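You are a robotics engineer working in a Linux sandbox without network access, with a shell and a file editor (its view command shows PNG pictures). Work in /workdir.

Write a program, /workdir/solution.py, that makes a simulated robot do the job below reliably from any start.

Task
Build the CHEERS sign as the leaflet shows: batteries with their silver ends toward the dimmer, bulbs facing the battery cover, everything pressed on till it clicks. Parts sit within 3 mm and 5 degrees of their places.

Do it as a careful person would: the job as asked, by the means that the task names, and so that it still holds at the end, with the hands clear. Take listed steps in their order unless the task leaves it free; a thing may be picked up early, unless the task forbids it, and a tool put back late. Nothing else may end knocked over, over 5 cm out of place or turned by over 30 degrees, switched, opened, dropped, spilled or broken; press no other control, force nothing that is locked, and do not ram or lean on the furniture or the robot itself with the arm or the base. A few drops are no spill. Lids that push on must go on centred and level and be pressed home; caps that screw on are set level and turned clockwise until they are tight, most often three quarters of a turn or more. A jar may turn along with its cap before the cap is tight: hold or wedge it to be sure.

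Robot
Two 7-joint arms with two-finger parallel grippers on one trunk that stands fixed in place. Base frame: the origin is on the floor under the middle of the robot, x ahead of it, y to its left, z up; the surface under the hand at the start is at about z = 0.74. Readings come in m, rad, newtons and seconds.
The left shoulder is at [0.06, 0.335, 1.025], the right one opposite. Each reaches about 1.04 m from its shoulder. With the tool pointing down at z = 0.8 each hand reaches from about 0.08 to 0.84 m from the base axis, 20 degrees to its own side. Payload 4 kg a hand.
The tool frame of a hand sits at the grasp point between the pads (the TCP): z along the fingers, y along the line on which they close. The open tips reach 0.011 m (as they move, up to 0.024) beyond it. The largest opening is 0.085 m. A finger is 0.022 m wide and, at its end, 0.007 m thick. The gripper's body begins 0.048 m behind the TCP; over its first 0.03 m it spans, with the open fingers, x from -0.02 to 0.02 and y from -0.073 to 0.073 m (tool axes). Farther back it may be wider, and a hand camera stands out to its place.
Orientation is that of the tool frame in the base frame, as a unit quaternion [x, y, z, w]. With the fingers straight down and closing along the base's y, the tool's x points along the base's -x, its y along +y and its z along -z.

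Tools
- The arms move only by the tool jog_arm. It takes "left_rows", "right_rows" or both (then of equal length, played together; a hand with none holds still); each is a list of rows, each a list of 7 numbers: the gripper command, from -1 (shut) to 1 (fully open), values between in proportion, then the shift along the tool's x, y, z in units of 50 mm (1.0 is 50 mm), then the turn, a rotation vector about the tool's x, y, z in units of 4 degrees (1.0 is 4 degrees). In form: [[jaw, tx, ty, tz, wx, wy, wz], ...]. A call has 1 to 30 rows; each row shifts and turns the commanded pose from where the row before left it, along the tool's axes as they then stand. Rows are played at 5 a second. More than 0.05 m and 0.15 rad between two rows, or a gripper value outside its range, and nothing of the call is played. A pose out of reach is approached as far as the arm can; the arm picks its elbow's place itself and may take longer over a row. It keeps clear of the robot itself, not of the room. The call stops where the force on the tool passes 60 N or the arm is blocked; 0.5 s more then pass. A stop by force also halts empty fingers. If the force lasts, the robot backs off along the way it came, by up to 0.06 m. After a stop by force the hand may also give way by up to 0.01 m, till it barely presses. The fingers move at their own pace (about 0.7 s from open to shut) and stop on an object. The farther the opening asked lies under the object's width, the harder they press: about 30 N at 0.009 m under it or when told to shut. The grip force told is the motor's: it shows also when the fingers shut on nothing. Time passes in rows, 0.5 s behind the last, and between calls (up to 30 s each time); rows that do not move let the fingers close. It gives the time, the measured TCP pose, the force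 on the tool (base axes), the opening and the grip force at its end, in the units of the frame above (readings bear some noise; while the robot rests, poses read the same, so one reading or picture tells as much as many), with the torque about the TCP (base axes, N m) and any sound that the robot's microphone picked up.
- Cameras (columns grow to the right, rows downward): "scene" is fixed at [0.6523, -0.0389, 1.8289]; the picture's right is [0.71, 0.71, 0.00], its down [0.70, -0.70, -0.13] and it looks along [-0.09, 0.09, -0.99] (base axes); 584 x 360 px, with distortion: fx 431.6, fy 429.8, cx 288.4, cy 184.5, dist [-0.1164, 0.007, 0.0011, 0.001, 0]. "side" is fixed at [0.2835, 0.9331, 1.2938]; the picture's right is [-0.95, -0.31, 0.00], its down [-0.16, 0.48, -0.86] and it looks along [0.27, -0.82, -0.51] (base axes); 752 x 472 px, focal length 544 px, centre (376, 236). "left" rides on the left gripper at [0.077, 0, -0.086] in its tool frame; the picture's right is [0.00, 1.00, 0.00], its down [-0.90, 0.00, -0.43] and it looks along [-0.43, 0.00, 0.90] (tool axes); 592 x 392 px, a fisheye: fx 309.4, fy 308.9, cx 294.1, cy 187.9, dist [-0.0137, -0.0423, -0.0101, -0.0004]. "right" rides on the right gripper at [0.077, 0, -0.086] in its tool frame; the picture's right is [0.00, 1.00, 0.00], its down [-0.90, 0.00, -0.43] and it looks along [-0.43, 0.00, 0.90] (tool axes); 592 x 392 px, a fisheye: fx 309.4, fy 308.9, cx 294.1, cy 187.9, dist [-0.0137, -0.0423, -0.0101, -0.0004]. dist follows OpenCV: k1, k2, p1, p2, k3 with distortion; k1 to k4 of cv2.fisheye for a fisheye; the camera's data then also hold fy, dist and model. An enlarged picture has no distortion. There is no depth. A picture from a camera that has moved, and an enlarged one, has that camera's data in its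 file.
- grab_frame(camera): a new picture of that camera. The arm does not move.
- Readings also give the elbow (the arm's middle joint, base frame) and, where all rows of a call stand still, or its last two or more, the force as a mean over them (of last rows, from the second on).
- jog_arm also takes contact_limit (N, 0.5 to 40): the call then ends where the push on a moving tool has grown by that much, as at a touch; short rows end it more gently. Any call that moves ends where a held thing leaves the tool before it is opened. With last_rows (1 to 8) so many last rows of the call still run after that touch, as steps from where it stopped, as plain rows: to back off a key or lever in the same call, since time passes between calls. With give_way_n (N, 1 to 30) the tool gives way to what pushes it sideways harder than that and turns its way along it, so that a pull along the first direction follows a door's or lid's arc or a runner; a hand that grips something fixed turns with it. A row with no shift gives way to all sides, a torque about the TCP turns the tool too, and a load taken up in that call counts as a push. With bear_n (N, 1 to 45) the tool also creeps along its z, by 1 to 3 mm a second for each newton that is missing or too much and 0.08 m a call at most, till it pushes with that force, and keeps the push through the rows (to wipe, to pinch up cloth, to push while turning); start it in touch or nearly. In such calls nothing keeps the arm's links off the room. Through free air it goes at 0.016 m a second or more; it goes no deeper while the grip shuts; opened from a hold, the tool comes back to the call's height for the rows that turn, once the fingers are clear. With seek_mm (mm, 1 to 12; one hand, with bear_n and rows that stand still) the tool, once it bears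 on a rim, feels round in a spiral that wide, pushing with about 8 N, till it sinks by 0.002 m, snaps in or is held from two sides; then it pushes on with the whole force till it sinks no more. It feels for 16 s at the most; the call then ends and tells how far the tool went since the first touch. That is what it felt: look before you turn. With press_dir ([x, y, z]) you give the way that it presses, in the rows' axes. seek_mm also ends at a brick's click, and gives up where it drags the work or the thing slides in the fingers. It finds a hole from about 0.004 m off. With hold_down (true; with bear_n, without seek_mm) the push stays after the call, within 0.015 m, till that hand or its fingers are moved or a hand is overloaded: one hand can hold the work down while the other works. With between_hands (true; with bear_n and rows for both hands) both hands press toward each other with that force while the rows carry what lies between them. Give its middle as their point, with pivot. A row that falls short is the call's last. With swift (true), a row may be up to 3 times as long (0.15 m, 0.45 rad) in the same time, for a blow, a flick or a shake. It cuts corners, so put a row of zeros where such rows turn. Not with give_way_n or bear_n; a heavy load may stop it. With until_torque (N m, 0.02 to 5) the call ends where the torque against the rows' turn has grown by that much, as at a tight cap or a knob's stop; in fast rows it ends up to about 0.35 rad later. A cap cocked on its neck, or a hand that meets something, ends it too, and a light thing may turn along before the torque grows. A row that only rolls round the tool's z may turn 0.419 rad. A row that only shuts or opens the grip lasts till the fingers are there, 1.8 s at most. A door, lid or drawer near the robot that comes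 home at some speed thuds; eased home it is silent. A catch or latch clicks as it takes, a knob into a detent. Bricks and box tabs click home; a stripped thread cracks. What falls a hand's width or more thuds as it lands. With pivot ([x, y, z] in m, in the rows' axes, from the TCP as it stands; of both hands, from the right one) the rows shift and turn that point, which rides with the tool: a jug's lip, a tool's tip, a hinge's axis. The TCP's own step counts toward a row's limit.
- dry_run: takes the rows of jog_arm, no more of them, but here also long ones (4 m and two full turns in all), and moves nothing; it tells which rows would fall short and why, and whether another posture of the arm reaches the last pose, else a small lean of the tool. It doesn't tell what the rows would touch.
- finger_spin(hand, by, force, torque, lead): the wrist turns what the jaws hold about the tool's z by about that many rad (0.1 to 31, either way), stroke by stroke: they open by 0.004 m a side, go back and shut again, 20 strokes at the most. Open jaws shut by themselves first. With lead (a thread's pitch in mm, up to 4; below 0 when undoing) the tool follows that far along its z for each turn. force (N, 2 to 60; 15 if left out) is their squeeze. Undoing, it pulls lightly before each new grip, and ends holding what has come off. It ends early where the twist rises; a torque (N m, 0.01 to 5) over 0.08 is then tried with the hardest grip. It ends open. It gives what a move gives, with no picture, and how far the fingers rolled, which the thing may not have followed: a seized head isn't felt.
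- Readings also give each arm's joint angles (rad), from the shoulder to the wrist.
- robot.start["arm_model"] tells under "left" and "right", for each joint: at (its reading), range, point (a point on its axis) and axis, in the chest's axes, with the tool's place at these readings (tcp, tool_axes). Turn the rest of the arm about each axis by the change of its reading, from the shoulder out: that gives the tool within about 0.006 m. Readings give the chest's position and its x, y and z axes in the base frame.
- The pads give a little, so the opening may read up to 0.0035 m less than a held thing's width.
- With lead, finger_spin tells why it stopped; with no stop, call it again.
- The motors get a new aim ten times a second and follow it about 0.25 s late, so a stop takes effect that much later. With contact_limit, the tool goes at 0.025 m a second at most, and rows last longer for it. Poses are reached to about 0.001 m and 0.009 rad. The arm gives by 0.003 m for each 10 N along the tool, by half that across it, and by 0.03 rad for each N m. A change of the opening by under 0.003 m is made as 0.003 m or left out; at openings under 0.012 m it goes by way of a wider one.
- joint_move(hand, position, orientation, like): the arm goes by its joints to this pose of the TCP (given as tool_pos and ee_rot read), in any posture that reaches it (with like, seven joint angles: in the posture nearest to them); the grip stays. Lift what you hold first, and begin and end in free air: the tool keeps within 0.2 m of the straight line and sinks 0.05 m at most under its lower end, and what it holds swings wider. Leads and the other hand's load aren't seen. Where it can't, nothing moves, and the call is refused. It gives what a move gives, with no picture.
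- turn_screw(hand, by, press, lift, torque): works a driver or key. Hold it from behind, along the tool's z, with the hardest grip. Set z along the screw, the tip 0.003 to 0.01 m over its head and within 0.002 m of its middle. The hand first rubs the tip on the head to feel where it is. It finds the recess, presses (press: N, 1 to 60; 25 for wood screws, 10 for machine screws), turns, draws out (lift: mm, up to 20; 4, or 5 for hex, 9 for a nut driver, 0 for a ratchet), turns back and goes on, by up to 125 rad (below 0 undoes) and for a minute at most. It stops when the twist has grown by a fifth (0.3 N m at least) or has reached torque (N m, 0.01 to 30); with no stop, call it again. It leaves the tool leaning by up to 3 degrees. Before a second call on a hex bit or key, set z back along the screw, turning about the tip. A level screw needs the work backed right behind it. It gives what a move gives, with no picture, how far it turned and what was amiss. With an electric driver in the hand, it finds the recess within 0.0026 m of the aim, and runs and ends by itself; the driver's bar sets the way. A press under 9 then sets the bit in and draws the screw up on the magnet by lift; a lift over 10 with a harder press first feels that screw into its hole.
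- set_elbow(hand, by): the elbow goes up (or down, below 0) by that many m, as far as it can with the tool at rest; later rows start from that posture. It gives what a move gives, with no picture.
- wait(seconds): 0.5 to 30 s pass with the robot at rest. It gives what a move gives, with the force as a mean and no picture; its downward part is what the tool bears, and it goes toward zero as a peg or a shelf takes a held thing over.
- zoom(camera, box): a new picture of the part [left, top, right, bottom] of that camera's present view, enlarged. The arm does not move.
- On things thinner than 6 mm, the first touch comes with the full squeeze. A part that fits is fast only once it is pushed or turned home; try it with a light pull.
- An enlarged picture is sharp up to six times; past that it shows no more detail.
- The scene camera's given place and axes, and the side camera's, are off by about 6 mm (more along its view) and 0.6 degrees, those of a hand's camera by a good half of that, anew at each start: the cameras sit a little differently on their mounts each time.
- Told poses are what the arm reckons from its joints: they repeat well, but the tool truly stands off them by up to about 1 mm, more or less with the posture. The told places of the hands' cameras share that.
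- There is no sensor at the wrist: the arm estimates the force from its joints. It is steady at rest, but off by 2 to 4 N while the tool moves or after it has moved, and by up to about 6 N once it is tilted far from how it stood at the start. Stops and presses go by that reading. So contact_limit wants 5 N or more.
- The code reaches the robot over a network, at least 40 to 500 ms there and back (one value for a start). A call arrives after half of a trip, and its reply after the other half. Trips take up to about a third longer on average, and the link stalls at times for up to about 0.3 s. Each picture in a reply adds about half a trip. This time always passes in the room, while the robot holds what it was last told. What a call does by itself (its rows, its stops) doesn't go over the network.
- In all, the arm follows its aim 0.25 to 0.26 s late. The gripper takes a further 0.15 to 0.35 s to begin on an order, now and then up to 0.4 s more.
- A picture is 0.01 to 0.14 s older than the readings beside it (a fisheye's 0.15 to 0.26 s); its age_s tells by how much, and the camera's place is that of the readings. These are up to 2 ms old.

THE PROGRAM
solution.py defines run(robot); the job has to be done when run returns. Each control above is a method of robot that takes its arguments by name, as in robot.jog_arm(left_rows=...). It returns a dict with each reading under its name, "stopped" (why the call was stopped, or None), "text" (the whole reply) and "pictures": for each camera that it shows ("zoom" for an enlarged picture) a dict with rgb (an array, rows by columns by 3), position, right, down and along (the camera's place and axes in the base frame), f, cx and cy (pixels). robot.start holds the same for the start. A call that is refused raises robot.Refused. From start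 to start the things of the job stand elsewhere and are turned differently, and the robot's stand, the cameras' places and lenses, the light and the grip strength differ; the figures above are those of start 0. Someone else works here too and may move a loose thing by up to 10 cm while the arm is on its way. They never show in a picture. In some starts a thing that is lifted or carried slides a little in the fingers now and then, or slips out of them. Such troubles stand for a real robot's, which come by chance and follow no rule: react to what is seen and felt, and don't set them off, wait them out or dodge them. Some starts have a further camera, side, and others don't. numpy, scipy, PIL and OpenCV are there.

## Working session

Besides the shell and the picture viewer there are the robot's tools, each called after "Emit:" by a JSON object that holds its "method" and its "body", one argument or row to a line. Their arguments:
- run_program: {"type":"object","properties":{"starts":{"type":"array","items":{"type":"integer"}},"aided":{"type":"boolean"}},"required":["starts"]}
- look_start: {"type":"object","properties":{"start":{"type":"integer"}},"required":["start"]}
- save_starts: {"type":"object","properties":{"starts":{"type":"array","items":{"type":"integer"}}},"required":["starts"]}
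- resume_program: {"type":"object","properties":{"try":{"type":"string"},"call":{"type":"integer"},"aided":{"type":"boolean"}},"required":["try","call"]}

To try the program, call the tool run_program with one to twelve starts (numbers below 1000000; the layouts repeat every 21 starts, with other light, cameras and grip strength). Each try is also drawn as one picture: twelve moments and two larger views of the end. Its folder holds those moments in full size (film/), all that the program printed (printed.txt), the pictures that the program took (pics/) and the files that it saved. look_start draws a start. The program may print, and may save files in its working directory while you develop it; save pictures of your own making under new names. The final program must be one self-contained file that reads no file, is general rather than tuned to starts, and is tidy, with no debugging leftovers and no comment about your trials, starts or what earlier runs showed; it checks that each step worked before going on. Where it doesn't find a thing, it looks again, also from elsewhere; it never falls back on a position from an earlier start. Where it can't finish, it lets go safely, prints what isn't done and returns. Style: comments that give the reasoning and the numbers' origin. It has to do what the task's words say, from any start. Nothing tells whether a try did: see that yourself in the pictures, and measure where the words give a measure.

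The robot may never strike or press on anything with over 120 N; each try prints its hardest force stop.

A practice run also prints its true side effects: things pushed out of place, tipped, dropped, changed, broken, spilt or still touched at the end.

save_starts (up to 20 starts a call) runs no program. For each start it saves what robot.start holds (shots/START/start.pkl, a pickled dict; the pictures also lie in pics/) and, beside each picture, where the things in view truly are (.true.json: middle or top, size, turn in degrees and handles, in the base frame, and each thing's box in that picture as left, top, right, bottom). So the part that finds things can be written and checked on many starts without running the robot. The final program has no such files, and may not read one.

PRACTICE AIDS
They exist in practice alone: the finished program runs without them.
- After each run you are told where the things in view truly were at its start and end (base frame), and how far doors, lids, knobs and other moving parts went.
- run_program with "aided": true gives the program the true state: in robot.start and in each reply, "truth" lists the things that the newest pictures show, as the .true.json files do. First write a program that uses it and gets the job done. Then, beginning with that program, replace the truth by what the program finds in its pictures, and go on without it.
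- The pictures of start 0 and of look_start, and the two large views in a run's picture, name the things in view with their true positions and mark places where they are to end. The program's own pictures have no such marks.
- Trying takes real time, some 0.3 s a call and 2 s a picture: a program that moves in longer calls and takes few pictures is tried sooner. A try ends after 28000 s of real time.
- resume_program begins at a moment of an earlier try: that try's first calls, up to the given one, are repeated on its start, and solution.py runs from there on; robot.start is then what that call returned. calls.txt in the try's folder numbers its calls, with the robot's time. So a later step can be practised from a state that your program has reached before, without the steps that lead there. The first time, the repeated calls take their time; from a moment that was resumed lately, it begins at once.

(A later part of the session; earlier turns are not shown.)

```bash
cd /workdir && cat src/p3_vision.py
```

```text
# ------------------------------------------------------------------------------------------
# Seeing. The shapes are drawn into a picture and compared with it: coarsely by their colours,
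# then finely by their edges.
# ------------------------------------------------------------------------------------------

# Typical colours as red, green and blue relative to the table's, in the order of the names.
SHADES = np.array([(0.9, 0.9, 0.9), (1.03, 0.82, 0.27), (0.26, 0.67, 0.39), (0.29, 0.41, 0.68),
                   (0.22, 0.22, 0.21), (0.43, 0.31, 0.24), (1.15, 1.14, 1.11), (0.7, 0.7, 0.68),
                   (0.85, 0.68, 0.46), (0.91, 0.75, 0.38), (1, 1, 1)])
# What a colour (the row) may pass for in glare or in deep shadow.
LOOKALIKES = np.eye(len(SHADES), dtype=bool)
LOOKALIKES[BLACK, GREY] = LOOKALIKES[YELLOW, TAN] = LOOKALIKES[BROWN, [BLACK, GREY, TAN]] = True
# The colour by which each kind is looked for.
SOUGHT = {YELLOW: ("C", "H", "E", "R", "S"), GREEN: ("shamrock",), BLUE: ("battery",),
          TAN: ("rest",), BLACK: ("cover",), CREAM: ("knob",)}
COLOURS = {kind: colour for colour, kinds in SOUGHT.items() for kind in kinds}


def tones(rgb):
    """Brightness, which shadows change and so counts less, and two hues, which they leave."""
    red, green, blue = np.moveaxis(np.log(rgb + 0.03), -1, 0)
    return np.stack([0.2 * (red + green + blue), red - blue, green - (red + blue) / 2], -1)


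def balanced(rgb):
    """The picture divided by the table's colour, which takes out cast, exposure and vignette."""
    rgb = rgb.astype(np.float32)
    small = cv2.resize(rgb, None, fx=0.125, fy=0.125, interpolation=cv2.INTER_AREA)
    light, pale = small.mean(2), np.ptp(small, axis=2) < 0.3 * small.max(2)
    if pale.sum() < 50:
        return rgb / max(rgb.max(), 1)
    table = pale & (light > 0.75 * np.percentile(light[pale], 90))
    white = np.median(small[table], 0)
    table &= np.ptp(small / white, axis=2) < 0.12
    weight = cv2.GaussianBlur(table.astype(np.float32), (0, 0), 7)[..., None]
    local = (cv2.GaussianBlur(small * table[..., None], (0, 0), 7) + 0.02 * white) / (weight + 0.02)
    return rgb / cv2.resize(np.maximum(local, 1), rgb.shape[1::-1])


def classify(rgb):
    """A colour name for each pixel. Glare adds white and shadow darkens, but neither changes the
    hue much: red is at -24 degrees, brown -8, tan 4, yellow 12, green 110 and blue -170."""
    red, green, blue = np.moveaxis(cv2.GaussianBlur(rgb, (0, 0), 1.0), -1, 0)
    light, warm, lime = (red + green + blue) / 3, red - blue, green - (red + blue) / 2
    hue = np.digitize(np.degrees(np.arctan2(lime, warm)), (-70, -17, -1.5, 6.5, 50, 150))
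    chroma = np.hypot(warm, lime)
    vivid = np.array([BLUE, BROWN, BROWN, TAN, YELLOW, GREEN, BLUE], np.uint8)[hue]
    # Wood is never as saturated as a letter: its chroma stays under 0.85 of its lightness. The red
    # groove in a letter's front counts as the letter; it has a chroma over 0.34, dark wood under 0.28.
    vivid[np.isin(hue, (1, 3)) & (chroma > 0.85 * light) | (vivid == BROWN) & (chroma > 0.31)] = YELLOW
    # Yellow has to be strong, since a letter also tints the table in its gaps. Glare may halve
    # that over a whole face; so does the blur along an edge, but only a few pixels wide.
    needed = 0.04 + light * np.array([0.15, 0.09, 0.09, 0.25, 0.4, 0.15, 0.15])[hue]
    washed = opened(np.isin(vivid, (YELLOW, GREEN)) & (light > 0.75) & (abs(chroma / needed - 0.85) < 0.3), 5)
    # Grey is deep shadow, or black with glare on it. Cream is 7 to 25 % lighter than the table round it.
    neutral = np.array([BLACK, GREY, TABLE], np.uint8)[np.digitize(light, (0.36, 0.62))]
    around = cv2.medianBlur(np.clip(200 * light, 0, 200).astype(np.uint8), 81) / 200
    neutral[light > 1.06 * np.maximum(around, 0.8)] = CREAM
    return np.where((chroma > needed) | washed, vivid, neutral)


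def opened(mask, pixels):
    """A mask without its parts that are thinner than so many pixels."""
    return cv2.morphologyEx(mask.astype(np.uint8), cv2.MORPH_OPEN, np.ones((pixels, pixels))) > 0


def plugged(mask, area):
    """A mask with its holes filled, up to an area in pixels."""
    _, labels, stats, _ = cv2.connectedComponentsWithStats((~mask).astype(np.uint8), connectivity=4)
    return mask | (stats[labels, cv2.CC_STAT_AREA] < area)


def grown(mask, pixels):
    disc = cv2.getStructuringElement(cv2.MORPH_ELLIPSE, (2 * pixels + 1, 2 * pixels + 1))
    return cv2.dilate(mask.astype(np.uint8), disc) > 0


def fill(canvas, outline, value):
    cv2.fillConvexPoly(canvas, np.round(outline * 16).astype(np.int32), value, shift=4)


class View:
    """One enlarged (so undistorted) picture from a hand's camera."""

    def __init__(self, picture, tool, mount, blinds):
        """The camera is taken to ride on the tool's pose, so that what it measures is true relative
        to the fingers in any posture. blinds are the robot's own solids."""
        self.tool, self.mount = tool, mount
        self.focal, self.centre = picture["f"], np.array([picture["cx"], picture["cy"]])
        self.rgb = balanced(picture["rgb"])
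        self.colours = classify(self.rgb)
        for colour in (YELLOW, GREEN):   # a bulb covers some 50 mm2, and counts as its figure
            bulb = 70 * (self.focal / (self.camera[2, 3] - TABLE_Z)) ** 2
            self.colours[plugged(self.colours == colour, bulb)] = colour
        blind = np.zeros_like(self.colours)
        for _, _, outline in self.silhouettes([(UNKNOWN, solid) for solid in blinds], np.eye(4)):
            fill(blind, outline, 1)
        self.blind = grown(blind, 3)
        self.fringe = grown(np.pad(self.blind[1:-1, 1:-1], 1, constant_values=True), 4)

    @property
    def camera(self):
        return self.tool @ self.mount.pose

    def distance(self, thing):
        return norm(thing.middle - self.camera[:3, 3])

    def pixels(self, points, pose=UPRIGHT):
        local = carry(inv(self.camera) @ pose, points)
        return self.focal * local[:, :2] / np.maximum(local[:, 2:], 1) + self.centre

    def ray(self, pixel):
        return self.camera[:3, :3] @ np.r_[(pixel - self.centre) / self.focal, 1]

    def ground(self, pixel, height):
        """Where a pixel's ray meets a level plane."""
        ray = self.ray(pixel)
        return self.camera[:3, 3] + ray * (height - self.camera[2, 3]) / min(ray[2], -1e-3)

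    def read(self, image, pixels, outside):
        column, row = np.round(pixels).astype(int).T
        inside = (column >= 0) & (row >= 0) & (column < image.shape[1]) & (row < image.shape[0])
        return np.where(inside, image[row * inside, column * inside], outside)

    def shows_whole(self, thing):
        return not self.read(self.fringe, self.pixels(thing_skin(thing.kind), thing.pose), True).any()

    def silhouettes(self, solids, pose):
        """Colour, corners and pixels of each solid's outline, the hindmost solid first."""
        seen_from = inv(self.camera) @ pose
        if solids[-1][0] == CREAM:
            solids = [(colour, corners) for colour, corners in solids
                      if colour != CREAM or (corners.mean(0) - KNOB.mean(0)) @ pose[2, :3] > 3]
        elif inv(seen_from)[2, 3] < solids[0][1][:, 2].max():
            solids = solids[::-1]
        for colour, corners in solids:
            # What lies less than 25 mm ahead of the lens is cut off.
            depth = corners @ seen_from[2, :3] + seen_from[2, 3] - 25
            front = depth > 0
            if not front.any():
                continue
            if not front.all():
                share = depth[front, None] / (depth[front, None] - depth[~front])
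                cuts = corners[front, None] + share[..., None] * (corners[~front] - corners[front, None])
                corners = np.vstack([corners[front], cuts.reshape(-1, 3)])
            local = carry(seen_from, corners)
            pixels = self.focal * local[:, :2] / local[:, 2:] + self.centre
            hull = cv2.convexHull(pixels.astype(np.float32), returnPoints=False).ravel()
            yield colour, corners[hull], pixels[hull]

    def drawing(self, things):
        """The colour that each pixel should have, and the index of the thing that it shows."""
        base = next((thing for thing in things if thing.kind == "base"), None)

        def layer(thing):
            if thing.kind == "rest":
                return 0, 0
            if thing is base or thing.kind == "cover" and thing.seat is not None:
                return 2, thing is not base
            behind = False
            if base:   # the base hides what lies beyond the face of it that is turned away
                point, eye = carry(inv(base.pose), np.array([thing.middle, self.camera[:3, 3]]))
                nearest = np.clip(point, (-225, -50, 0), (225, 50, BASE_TOP))
                behind = (eye - nearest) @ (point - nearest) < 0
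            return (1 if behind else 3), -self.distance(thing)

        colours, owners = np.zeros_like(self.colours), np.full_like(self.colours, 255)
        for thing in sorted(things, key=layer):
            for colour, _, outline in self.silhouettes(SHAPES[thing.kind], thing.pose):
                fill(colours, outline, colour)
                fill(owners, outline, things.index(thing))
        colours[self.blind], owners[self.blind] = UNKNOWN, 254
        return colours, owners

    def rim(self, thing, things, drawing):
        """Points every 2 mm along the thing's visible edges, with the edges' outward normals in
        the picture and the step in tone that is expected across them."""
        found = [(np.zeros((0, 3)), np.zeros((0, 2)), np.zeros(0, int))]
        for colour, corners, pixels in self.silhouettes(SHAPES[thing.kind], thing.pose):
            sides, steps = np.roll(corners, -1, 0) - corners, np.roll(pixels, -1, 0) - pixels
            run = np.r_[0, np.cumsum(norm(sides))]
            marks = np.arange(1, run[-1], 2.0)
            side = np.searchsorted(run, marks) - 1
            points = corners[side] + sides[side] * ((marks - run[side]) / norm(sides[side]))[:, None]
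            normals = steps[side] @ [[0, -1], [1, 0]] / (norm(steps[side])[:, None] + 1e-9)
            found.append((points, normals, np.full(len(side), colour)))
        points, normals, inner = map(np.concatenate, zip(*found))
        colours, owners = drawing
        pixels = self.pixels(points, thing.pose)
        outer = self.read(colours, pixels + 2.5 * normals, UNKNOWN)
        keep = ((self.read(colours, pixels - 2 * normals, UNKNOWN) == inner) & (inner != UNKNOWN)
                & (self.read(owners, pixels - 2 * normals, 255) == things.index(thing))
                & (outer != inner) & (outer != UNKNOWN)
                & ~((inner == GREY) & (outer == TABLE)))   # grey on the table looks like shadow
        if thing.kind == "base":
            # A side that is seen within 20 degrees of edge-on mirrors the table, and hides its lower edge.
            side = ((pixels - self.pixels(points + (0, 0, BASE_TOP), thing.pose)) * normals).sum(1)
            keep &= (points[:, 2] > 2) | (side * self.distance(thing) > 9 * self.focal)
        return points[keep], normals[keep], tones(SHADES[inner[keep]]) - tones(SHADES[outer[keep]])

    def edges(self, pixels, normals, contrast, span):
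        """How far along its normal each edge truly lies, within span pixels; nan if unseen."""
        if not len(pixels):
            return np.zeros(0)
        steps = np.arange(-span - 3, span + 4)
        grid = (pixels[:, None] + steps[:, None] * normals[:, None]).astype(np.float32)
        along = (normals @ [[0, 1], [-1, 0]]).astype(np.float32)[:, None]
        profile = sum(cv2.remap(self.rgb, grid + k * along, None, cv2.INTER_LINEAR,
                                borderMode=cv2.BORDER_REPLICATE) for k in (-1, 0, 1)) / 3
        tone = np.einsum("nsc,nc->ns", tones(profile), contrast) / norm(contrast)[:, None] ** 2
        drop = tone[:, 1:-5] + tone[:, 2:-4] - tone[:, 4:-2] - tone[:, 5:-1]
        best = np.argmax(np.sqrt(np.maximum(drop, 0)) * (1 - 0.3 * (steps[3:-3] / span) ** 2), 1)
        # The fraction of a pixel comes from the plain colours: the logarithm would bias it.
        rows = np.arange(len(pixels))
        window = profile[rows[:, None], best[:, None] + np.arange(7)]
        slope = np.einsum("nsc,nc->ns", np.diff(window, axis=1), window[:, -1] - window[:, 0])
        slope = np.maximum(slope, 1e-6) ** 2
        offset = best - span + slope @ np.arange(-2.5, 3) / slope.sum(1)
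        return np.where(drop[rows, best] > 0.4, offset, np.nan)

    def lengthwise_error(self, base, things, reach):
        """Most of the base's edges fit just as well when it is shifted along its length, so adjust()
        may overlook that. This is the shift, up to reach, that clearly suits the other edges best."""
        points, normals, contrast = self.rim(base, things, self.drawing(things))
        step = self.pixels(points + (1, 0, 0), base.pose) - self.pixels(points, base.pose)
        gain = abs((step * normals).sum(1))   # pixels for each mm
        cross = gain > 0.7 * norm(step)
        if not cross.any():
            return 0
        points, normals, contrast, slack = points[cross], normals[cross], contrast[cross], 1.5 * gain[cross]
        shifts, span = np.arange(-reach, reach + 1, 2), int(np.median(slack)) + 2
        misses = [self.edges(self.pixels(points + (dx, 0, 0), base.pose), normals, contrast, span)
                  for dx in shifts]
        met = (np.abs(misses) < slack).sum(1)
        return shifts[np.argmax(met)] if met.max() > 1.5 * met[abs(shifts) < 5].max() + 15 else 0

    def judge(self, thing, things):
        """The share of the thing that is in sight, and how well the picture bears it out (0..1)."""
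        colours, owners = drawing = self.drawing(things)
        mine = owners == things.index(thing)
        probes = self.pixels(skin(*BOUNDS[thing.kind], 12), thing.pose)
        in_sight = np.isin(self.read(owners, probes, 254), (255, things.index(thing))).mean()
        points, normals, contrast = self.rim(thing, things, drawing)
        if len(points) < 8:
            return 0.0, 0.0
        pixels = self.pixels(points, thing.pose)
        slack = 1 + 0.8 * self.focal / self.distance(thing)
        on_edge = np.mean(abs(self.edges(pixels, normals, contrast, int(slack) + 2)) < slack)
        # Its colours must be where they are drawn, and not in its gaps: a C also fits on an E.
        box = np.zeros_like(colours)
        for _, _, outline in self.silhouettes([(UNKNOWN, block(*BOUNDS[thing.kind]))], thing.pose):
            fill(box, outline, 1)
        telling = mine & ~np.isin(colours, (GREY, UNKNOWN, BRASS))
        spilt = (box > 0) & (owners == 255) & (self.colours == YELLOW)
        coloured = (telling & LOOKALIKES[colours, self.colours]).sum() / max((telling | spilt).sum(), 1)
        if thing.kind == "knob":   # less than half of it may be lit, so its outline has to tell
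            return in_sight, min(2.5 * coloured, on_edge)
        return in_sight, min(coloured, on_edge + 0.15)

    def presence(self, thing, things):
        """The share of a thing's main colour that is there, whatever its outline."""
        colours, owners = self.drawing(things)
        mine = (owners == things.index(thing)) & (colours == COLOURS[thing.kind])
        return LOOKALIKES[colours, self.colours][mine].sum() / max(mine.sum(), 1)

    def silver_ridge(self, pose):
        """How much lighter than both its flanks a battery's silver end is: 0.1 to 1 if it is
        there, and about 0 for the bare table, even in a shadow."""
        across = np.cross(pose[:3, 2], pose[:3, 3] - self.camera[:3, 3])
        offsets = np.arange(-9, 9.1, 0.5)[:, None] * across / norm(across)
        grid = np.array([self.pixels(pose[:3, 3] + z * pose[:3, 2] + offsets) for z in range(14, 23)])
        if self.read(self.blind, grid[:, 10:-10].reshape(-1, 2), True).any():
            return np.nan
        light = np.log(np.median(cv2.remap(self.rgb.mean(2), grid.astype(np.float32), None, cv2.INTER_LINEAR,
                                           borderMode=cv2.BORDER_REPLICATE), 0) + 0.03)
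        flanks = np.maximum(np.minimum.accumulate(light), np.minimum.accumulate(light[::-1])[::-1])
        return (light - flanks)[7:-7].max()

    def whiteness(self, points, pose):
        image = np.where(self.blind, np.nan, cv2.GaussianBlur(self.rgb.min(2), (0, 0), 1) + 0.01)
        return self.read(image, self.pixels(points, pose), np.nan)

    def right_way_round(self, thing):
        """1 if the thing is the way round that its pose has it, -1 if its marking is on the other
        side, 0 if this view doesn't tell."""
        if thing.kind == "battery":
            lead = self.silver_ridge(thing.pose) - self.silver_ridge(thing.pose @ REVERSALS["battery"])
            return int(lead > 0.06) - int(lead < -0.06)
        if thing.kind not in (*FIGURES, "knob"):
            return 1
        eye = (self.camera[:3, 3] - thing.middle) @ thing.pose[:3, :3] / self.distance(thing)
        if thing.kind == "knob":
            # Its top is plain, while the shaft's hole makes the middle of its underside dark.
            end = [BOUNDS["knob"][2, int(eye[2] > 0)]]
            middle, ring = (self.whiteness(rod(2, (0, 0), radius, end), thing.pose) for radius in (1.5, 7.5))
            shade = np.percentile(middle, 25) / np.median(ring)
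            return int(np.sign(eye[2])) * (abs(eye[2]) > 0.45) * (int(shade > 0.9) - int(shade < 0.75))
        # Seen from more than 50 degrees aside, a letter's thickness hides its gaps.
        if abs(eye[1]) < 0.65 or thing.kind not in BULB_LINES:
            return int(abs(eye[1]) >= 0.65)
        # A bulb is three times as white as the face above and below it. Glare on a plain back is smooth.
        face = np.array([(x, BODY[int(eye[1] > 0)], z) for x, z in BULB_LINES[thing.kind]])
        spot, above, below = (self.whiteness(face + (0, 0, dz), thing.pose) for dz in (0, 5.5, -5.5))
        peaks = spot / np.maximum(above, below)
        if np.isnan(peaks).mean() > 0.3:
            return 0
        dotted = np.nanpercentile(peaks, 90)
        return -int(np.sign(eye[1])) * (int(dotted > 1.7) - int(dotted < 1.15))


@dataclass
class Freedom:
    """Lets adjust() move an item's pose; spread is the expected error along and about the
    axes of frame, in mm and degrees."""
    item: object
    frame: np.ndarray
    spread: tuple


def sliding(thing, mm=20.0, degrees=20.0):
    return Freedom(thing, shift(*thing.middle), (mm, mm, 0, 0, 0, degrees))


def adjust(views, things, freedoms, spans):
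    """Move poses till their edges lie on the pictures' edges, seeking these over ever smaller
    spans (in mm). Returns the mean miss in pixels, with misses capped at 2."""
    starts = [freedom.item.pose for freedom in freedoms]
    spread = np.concatenate([freedom.spread for freedom in freedoms]).astype(float)
    free = np.flatnonzero(spread)
    movers = [freedom.item for freedom in freedoms if freedom.item in things]
    riders = [(thing, base) for base in movers if base.kind == "base"
              for thing in things if thing.seat is not None]
    movers += [thing for thing, _ in riders]

    def apply(values):
        steps = np.zeros(len(spread))
        steps[free] = values * spread[free]
        for freedom, start, step in zip(freedoms, starts, steps.reshape(-1, 6)):
            freedom.item.pose = freedom.frame @ twist(step) @ inv(freedom.frame) @ start
        for thing, base in riders:
            thing.pose = base.pose @ thing.seat

    def misses(values):
        apply(values)
        return np.concatenate([(view.pixels(points, thing.pose) * normals).sum(1) - found
                               for view, thing, points, normals, found, _ in matches])

    values = np.zeros(len(free))
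    for span in spans:
        matches = []
        for view in views:
            drawing = view.drawing(things)
            for thing in movers:
                points, normals, contrast = view.rim(thing, things, drawing)
                pixels = view.pixels(points, thing.pose)
                reach = int(np.clip(span * view.focal / view.distance(thing), 2, 60))
                found = (pixels * normals).sum(1) + view.edges(pixels, normals, contrast, reach)
                matches.append((view, thing, points, normals, found, np.full(len(found), reach)))
        scale = np.maximum(0.7, np.concatenate([match[-1] for match in matches]) / 4)
        miss = misses(values)
        seen = np.isfinite(miss)
        slopes = np.array([misses(values + 1e-4 * step) - miss for step in np.eye(len(free))]).T[seen] * 1e4
        change = np.zeros(len(free))
        for _ in range(6):
            # Neighbouring points err alike, so each counts as if it were three times as noisy.
            weight = 1 / (scale[seen] ** 2 + (miss[seen] + slopes @ change) ** 2) / 9
            change = -np.linalg.solve(slopes.T * weight @ slopes + np.eye(len(free)),
                                      slopes.T * weight @ miss[seen] + values)
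        values = values + change
        miss = misses(values)
    return np.fmin(abs(miss), 2).mean() if len(miss) else 2.0


def best_matches(view, evidence, blob, rests, count=7):
    """Things that cover a blob of pixels, each with its score relative to the first and best.
    evidence names each pixel's colour, or UNKNOWN; rests gives the kinds and poses to be tried."""
    rows, columns = np.nonzero(blob)
    centre, first = np.array([columns.mean(), rows.mean()]), next(iter(rests))
    spot = view.ground(centre, TABLE_Z + min(Thing(first, rest).middle[2] for rest in rests[first]))
    size = view.focal * LENGTHS[first] / norm(spot - view.camera[:3, 3])
    zoom = 40 / size   # the thing is drawn some 40 pixels long, on a square of 80
    margin = int(np.clip(zoom * max(np.ptp(rows), np.ptp(columns)) / 2 - 10, 8, 40))
    side = 80 + 2 * margin
    patch = cv2.warpAffine(evidence, np.c_[zoom * np.eye(2), side / 2 - zoom * centre], (side, side),
                           flags=cv2.INTER_NEAREST, borderValue=UNKNOWN)
    names = sorted({colour for colour, _ in SHAPES[first]} - {GREY, UNKNOWN})
    votes = np.dstack([np.select([patch == name, (patch == GREY) & (name == BLACK), patch == UNKNOWN],
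                                 [1, 0.2, -0.1], -1) for name in names]).astype(np.float32)

    def trial(kind, rest, yaw, at):
        pose = shift(at[0], at[1], TABLE_Z) @ turn("z", yaw) @ rest
        middle = Thing(kind, pose).middle
        origin = view.pixels(middle)[0]
        sketch = np.zeros((80, 80), np.uint8)
        for colour, _, outline in view.silhouettes(SHAPES[kind], pose):
            fill(sketch, zoom * (outline - origin) + 40, colour)
        template = np.dstack([sketch == name for name in names]).astype(np.float32)
        _, score, _, where = cv2.minMaxLoc(cv2.matchTemplate(votes, template, cv2.TM_CCORR))
        return score, kind, rest, yaw, view.ground(centre + (np.array(where) - margin) / zoom, middle[2])

    def score(result):
        return result[0]

    coarse = []
    for kind, poses in rests.items():
        for rest in poses:
            at = view.ground(centre, TABLE_Z + Thing(kind, rest).middle[2])
            period = SYMMETRY.get(kind, 360) if abs(rest[2, 2]) > 0.99 else 180 if kind == "knob" else 360
            for yaws in np.array_split(np.arange(0, period, 12), 2):
                coarse.append(max((trial(kind, rest, yaw, at) for yaw in yaws), key=score))
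    fine = sorted((max((trial(kind, rest, yaw + more, at) for more in range(-9, 10, 3)), key=score)
                   for _, kind, rest, yaw, at in sorted(coarse, key=score)[-count:]), key=score, reverse=True)
    return [(points / max(fine[0][0], 1), Thing(kind, shift(at[0], at[1], TABLE_Z) @ turn("z", yaw) @ rest))
            for points, kind, rest, yaw, at in fine]
```

```bash
cd /workdir && cat src/p4_table.py
```

```text
def centroid(blob):
    return np.argwhere(blob).mean(0)[::-1]


def crossing(rays):
    """The point that is nearest to some rays, each given by its origin and its direction."""
    across = [np.eye(3) - np.outer(along, along) / (along @ along) for _, along in rays]
    return np.linalg.lstsq(sum(across), sum(part @ origin for part, (origin, _) in zip(across, rays)))[0]


def sighted_leaflet(first, second, base):
    """The leaflet, from its print as matched between two views; None if it isn't seen."""
    sift = cv2.SIFT_create(3000)
    (marks_1, looks_1), (marks_2, looks_2) = (
        sift.detectAndCompute(np.clip(180 * view.rgb.mean(2), 0, 255).astype(np.uint8),
                              (~view.blind).astype(np.uint8)) for view in (first, second))
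    if min(len(marks_1), len(marks_2)) < 2:
        return None
    points = []
    for match, runner_up in cv2.BFMatcher().knnMatch(looks_1, looks_2, k=2):
        if match.distance < 0.8 * runner_up.distance:
            eyes = np.array([view.camera[:3, 3] for view in (first, second)])
            rays = np.array([first.ray(marks_1[match.queryIdx].pt), second.ray(marks_2[match.trainIdx].pt)])
            lengths = np.linalg.lstsq(np.c_[rays[0], -rays[1]], eyes[1] - eyes[0])[0]
            ends = eyes + lengths[:, None] * rays
            if norm(ends[0] - ends[1]) < 3:
                points.append(ends.mean(0) - base.pose[:3, 3])
    # It stands behind the base, and is the only thing there that is higher than the parts.
    x, y, z = np.reshape(points, (-1, 3)).T
    foot = x - z * np.tan(np.radians(27))
    keep = (z > 35) & (z < 280) & (foot > 120) & (foot < 450) & (abs(y) < 400)
    for tolerance in (50, 25, 12):
        if keep.sum() < 12:
            return None
        line = np.polyfit(y[keep], foot[keep], 1)
        keep &= abs(np.polyval(line, y) - foot) < tolerance
    level = y + line[0] * z * np.tan(np.radians(27))
    middle = np.percentile(level[keep], (1, 99)).mean()
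    return Thing("leaflet", shift(*base.pose[:2, 3], TABLE_Z) @ shift(np.polyval(line, middle), middle)
                 @ turn("z", -90 - np.degrees(np.arctan(line[0]))))


class Table:
    """What is known about the things on the table. Every picture brings it up to date."""

    # The least and greatest area, in mm2, of a blob that is followed up: from about a third of
    # the thing's own, to several things in a heap. Large cream blobs are just light on the table.
    AREAS = {TAN: (1500, 9000), YELLOW: (400, 15000), GREEN: (350, 6000), BLUE: (180, 2500),
             BLACK: (2200, 16000), CREAM: (130, 700)}
    # Matches as View.judge() gives them: a right pose scores about 0.9, a wrong one under 0.5.
    SURE, LIKELY = 0.8, 0.6

    def __init__(self, kinds):
        self.wanted = Counter(kinds)   # the parts that are still to be fitted
        self.things = []
        self.base = None
        self.carried = None   # the thing that is in a hand
        self.last_seen = {}   # for each kind, where one went missing
        self.puzzles = []     # colour and place of each blob that nothing explains well

    def loose(self, kind=None):
        return [thing for thing in self.things if thing.kind in PINCHES and thing.seat is None
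                and kind in (None, thing.kind)]

    def lacking(self):
        """The kinds of which fewer are known than are still wanted."""
        return self.wanted - Counter(thing.kind for thing in self.loose() if thing.match > self.LIKELY)

    def forget(self, thing):
        self.things.remove(thing)
        self.last_seen[thing.kind] = thing.middle

    def fix(self, thing, seat):
        """From now on a part rides with the base. The batteries vanish under their cover."""
        thing.seat, thing.match = seat, 1
        self.wanted[thing.kind] -= 1
        if thing.kind == "cover":
            self.things = [other for other in self.things if other.kind != "battery"]
        self.carry_fitted()

    def carry_fitted(self):
        for thing in self.things:
            if thing.seat is not None:
                thing.pose = self.base.pose @ thing.seat

    def find_base(self, view):
        """Take the base from a view that shows all of it. Returns whether it was there."""
        for blob in self.blobs(view, view.colours == BROWN, (8000, 70000), whole=False)[:3]:
            evidence = np.where(view.blind, UNKNOWN, view.colours).astype(np.uint8)
            _, base = best_matches(view, evidence, blob, {"base": RESTS["base"]})[0]
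            scene = [base] + [replace(thing, pose=base.pose @ thing.seat)
                              for thing in self.things if thing.seat is not None]
            for spans in ((15, 10, 6), (5, 3, 2)):
                base.pose = base.pose @ shift(view.lengthwise_error(base, [base], 70))
                adjust([view], scene, [Freedom(base, shift(*base.middle), (30, 30, 5, 0, 0, 10))], spans)
            in_sight, match = view.judge(base, scene)
            if in_sight > 0.7 and match > self.LIKELY:
                if self.base is None:
                    self.base = base
                    self.things.append(base)
                self.base.pose = raised(base.pose, TABLE_Z - base.pose[2, 3])
                self.carry_fitted()
                return True
        return False

    def follow_base(self, view):
        """Measure the base again where it shows. Returns False if it has gone from its place."""
        grazing = slant(view.camera) > 50   # its varnish then mirrors the room
        if grazing or view.distance(self.base) > 600 or view.judge(self.base, self.things)[0] < 0.08:
            return True
        before = self.base.pose
        self.base.pose = before @ shift(view.lengthwise_error(self.base, self.things, 26))   # half a socket
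        self.carry_fitted()
        adjust([view], self.things, [sliding(self.base, 4, 1)], (9, 5, 3, 1.5, 1))
        in_sight, match = view.judge(self.base, self.things)
        if match < self.LIKELY:
            self.base.pose = before
        self.carry_fitted()
        return match > 0.5 or in_sight < 0.12

    def update(self, view):
        """Measure the loose things in sight, forget those that have gone, and add new ones."""
        doubted = []
        for thing in sorted(self.things, key=view.distance):
            if (thing.kind not in COLOURS or thing.seat is not None or thing is self.carried
                    or not self.well_placed(view, thing.middle) or view.judge(thing, self.things)[0] < 0.7):
                continue
            pose, match = thing.pose, thing.match
            self.measure(view, thing, (6, 16))
            if thing.match < self.LIKELY:
                thing.pose = pose
                if view.presence(thing, self.things) < 0.3:
                    self.forget(thing)
                    continue
            if not view.shows_whole(thing):
                thing.match = max(thing.match, match)
            elif thing.match < self.SURE:
                self.things.remove(thing)
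                doubted.append(thing)
        known, counts = len(self.things), self.wanted + Counter(["rest"])
        for colour, kinds in SOUGHT.items():
            kinds = [kind for kind in kinds if counts[kind]]
            # Light and shade can mimic the knob and the cover, so they are sought only while in doubt.
            if kinds and not (colour in (CREAM, BLACK) and any(it.match > 0.75 for it in self.loose(*kinds))):
                self.discover(view, colour, kinds)
        # What fits poorly is kept, as something is there, unless a thing that fits clearly better has
        # been found in its place, in a view that can tell the two apart.
        newcomers = self.things[known:]
        for thing in doubted:
            rivals = [new for new in newcomers if new in self.things
                      and norm(new.middle - thing.middle) < 0.6 * min(LENGTHS[new.kind], LENGTHS[thing.kind])]
            firm = thing.sided and thing.match > self.LIKELY
            if not any(new.match > thing.match + 0.05 and (new.sided or not firm) for new in rivals):
                self.things = [other for other in self.things if other not in rivals] + [thing]
        # A doubtful thing that is one more than the kit has is a mistake.
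        for thing in sorted(self.things, key=lambda thing: -thing.match):
            if thing.kind in COLOURS and thing.seat is None:
                counts[thing.kind] -= 1
                if counts[thing.kind] < 0 and thing.match < 0.72 and thing is not self.carried:
                    self.things.remove(thing)

    @staticmethod
    def well_placed(view, point):
        """Near enough, and seen steeply enough, to tell a part by its outline."""
        line = view.camera[:3, 3] - point
        return norm(line) < 600 and line[2] > (0.45 if norm(line) < 280 else 0.6) * norm(line)

    def measure(self, view, thing, reaches=(6,)):
        """Fit a thing to a view, seeking its edges within each of the reaches (in mm) till it fits
        well. One picture tells heights and slopes badly, so the thing is taken to lie flat on what
        is under it, till several views show otherwise."""
        on_base = not thing.askew and self.settle(view, thing)
        start, fits = thing.pose, []
        for reach in reaches:
            thing.pose = start
            spans = [span for span in (16, 10, 6, 3, 1.5, 1) if span <= reach]
            adjust([view], self.things, [sliding(thing)], spans)
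            fits.append((view.judge(thing, self.things)[1], thing.pose))
            if fits[0][0] > self.SURE:
                break
        thing.match, thing.pose = max(fits, key=lambda fit: fit[0])
        # Little is flat on the base, and a knob on its side looks alike whichever way it points.
        if on_base or thing.kind == "knob" and abs(thing.pose[2, 2]) < 0.5:
            thing.match = min(thing.match, 0.7)
        if thing.match > self.LIKELY:
            self.tell_side(view, thing)

    @staticmethod
    def tell_side(view, thing):
        """The views vote on which way round a thing is; the nearer one is, the more it counts."""
        thing.sided += view.right_way_round(thing) * (200 / view.distance(thing)) ** 2
        if thing.sided < 0:
            thing.pose, thing.sided = thing.pose @ REVERSALS[thing.kind], -thing.sided

    def support(self, thing):
        """The height of what a thing is over: the table, the cell rest or the base."""
        for height, kind in ((BASE_TOP, "base"), (BOUNDS["rest"][2, 1], "rest")):
            for other in self.things:
                if other.kind == kind and thing.kind != "rest":
                    points = carry(inv(other.pose) @ thing.pose, thing_skin(thing.kind))
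                    if (abs(points[:, :2]) < BOUNDS[kind][:2, 1] - 3).all(1).mean() > 0.12:
                        return height
        return 0

    def settle(self, view, thing):
        """Move a thing onto its support along the line of sight, so that it keeps its place in the
        picture. Returns whether that is the base."""
        line, floor = view.camera[:3, 3] - thing.middle, self.support(thing)
        thing.pose = shift(*line * (TABLE_Z + floor - thing.bottom) / line[2]) @ thing.pose
        return floor == BASE_TOP

    def blobs(self, view, mask, areas, whole=True):
        """Patches of a mask that lie on the table, the largest first."""
        _, labels, stats, centres = cv2.connectedComponentsWithStats(opened(mask, 3).astype(np.uint8))
        found = []
        for label in 1 + np.argsort(-stats[1:, cv2.CC_STAT_AREA]):
            spot = view.ground(centres[label], TABLE_Z + 12)
            stretch = norm(view.ray(centres[label])) ** 3   # of areas toward the picture's edge
            scale = norm(spot - view.camera[:3, 3]) / view.focal
            area = stats[label, cv2.CC_STAT_AREA] * scale ** 2 / stretch
            if areas[0] < area < areas[1] and (self.base is None or self.covers(spot)):
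                blob = labels == label
                if not whole or self.well_placed(view, spot) and not (blob & view.fringe).any():
                    found.append(blob)
        return found

    def covers(self, point):
        """The table's top reaches about 350 before the base and 660 to each side. What stands
        more than 380 behind it is out of reach, and no part of the kit."""
        x, y = point[:2] - self.base.pose[:2, 3]
        return -340 < x < 380 and abs(y) < 640

    def evidence(self, view, colour):
        """The picture's colours, with UNKNOWN wherever the known things account for them. Only the
        base and the rest are so dull that black or cream on them means anything."""
        drawn, owners = view.drawing(self.things)
        beneath = [i for i, thing in enumerate(self.things)
                   if thing.kind in ("base", "rest") or colour not in (BLACK, CREAM)]
        covered = (np.isin(owners, beneath) & ~grown(np.isin(drawn, (colour, BRASS, UNKNOWN)), 3)
                   & ~LOOKALIKES[drawn, view.colours] | (drawn == BROWN) & (view.colours == BLACK))
        return np.where(grown(owners != 255, 2) & ~covered, UNKNOWN, view.colours).astype(np.uint8)

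    def discover(self, view, colour, kinds):
        """Add the things of some kinds that explain a colour's blobs, the largest blob first."""
        tried, rests = np.zeros_like(view.blind), {kind: RESTS[kind] for kind in kinds}
        for _ in range(12):
            evidence = self.evidence(view, colour)
            blobs = self.blobs(view, (evidence == colour) & ~tried, self.AREAS[colour])
            if not blobs:
                return
            best, best_merit = None, 0
            for score, thing in best_matches(view, evidence, blobs[0], rests)[:5]:
                if score > best_merit:
                    self.things.append(thing)
                    self.measure(view, thing)
                    in_sight = view.judge(thing, self.things)[0]
                    self.things.remove(thing)
                    if in_sight > 0.6 and thing.match > self.LIKELY and score * thing.match > best_merit:
                        best, best_merit = thing, score * thing.match
            if best:
                self.things.append(best)
            else:
                tried |= blobs[0]
            if not best or best.match < self.SURE:
                self.puzzles.append((colour, view.ground(centroid(blobs[0]), TABLE_Z + BASE_TOP)))

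    def reconstruct(self, views, kind, place):
        """Make out a thing in any pose at all, from views of a place from different sides."""
        colour = COLOURS[kind]
        areas = np.multiply(self.AREAS[colour], (0.4, 2))
        doubted = [thing for thing in self.loose() if COLOURS[thing.kind] == colour
                   and thing.match < self.SURE and norm(thing.middle - place) < 50]
        self.things = [thing for thing in self.things if thing not in doubted]
        sightings = []
        for view in views:
            evidence = self.evidence(view, colour)
            blobs = self.blobs(view, evidence == colour, areas, whole=False)
            blobs = [blob for blob in blobs if norm(view.ground(centroid(blob), place[2]) - place) < 70]
            if blobs:
                sightings.append((view, evidence, blobs[0]))
        candidates = list(doubted)
        if len(sightings) > 1:
            middle = crossing([(view.camera[:3, 3], view.ray(centroid(blob))) for view, _, blob in sightings])
            level = shift(z=np.clip(middle[2] - TABLE_Z, 7, 100))
            poses = {kind: [level @ pose @ shift(*-BOUNDS[kind].mean(1)) for pose in attitudes(kind)]}
            for sighting in sorted(sightings, key=lambda sighting: -sighting[2].sum())[:2]:
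                candidates += [thing for _, thing in best_matches(*sighting, poses, 16)[:8]]
        for thing in candidates:
            scene = self.things + [thing]
            freedom = Freedom(thing, shift(*thing.middle), (8, 8, 8, 15, 15, 15))
            adjust(views, scene, [freedom], (9, 6, 4, 2, 1.5))
            shares, matches = np.transpose([view.judge(thing, scene) for view in views])
            thing.match = shares @ matches / max(shares.sum(), 1.2)
        best = max(candidates, key=lambda thing: thing.match, default=None)
        if best and best.match > self.LIKELY:
            self.things.append(best)
            for view in views:
                self.tell_side(view, best)
            self.lay_flat(best)
        for thing in self.loose(kind):
            thing.examined |= norm(thing.middle - place) < 50 or thing is best

    def lay_flat(self, thing):
        """Within 3 mm at its ends, or 5 degrees, of lying flat, a thing does lie flat."""
        thing.askew, tolerance = True, max(5, np.degrees(6 / LENGTHS[thing.kind]))
        for rest, twin in itertools.product(RESTS[thing.kind], twins(thing.kind)):
            up = (thing.pose @ twin)[2, :3]
            if angle(up, rest[2, :3]) < tolerance and thing.bottom < TABLE_Z + 3:
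                yaw = untwist(thing.pose @ twin @ inv(rest))[5]
                thing.pose, thing.askew = shift(*thing.middle[:2], TABLE_Z) @ turn("z", yaw) @ rest, False
                return
```

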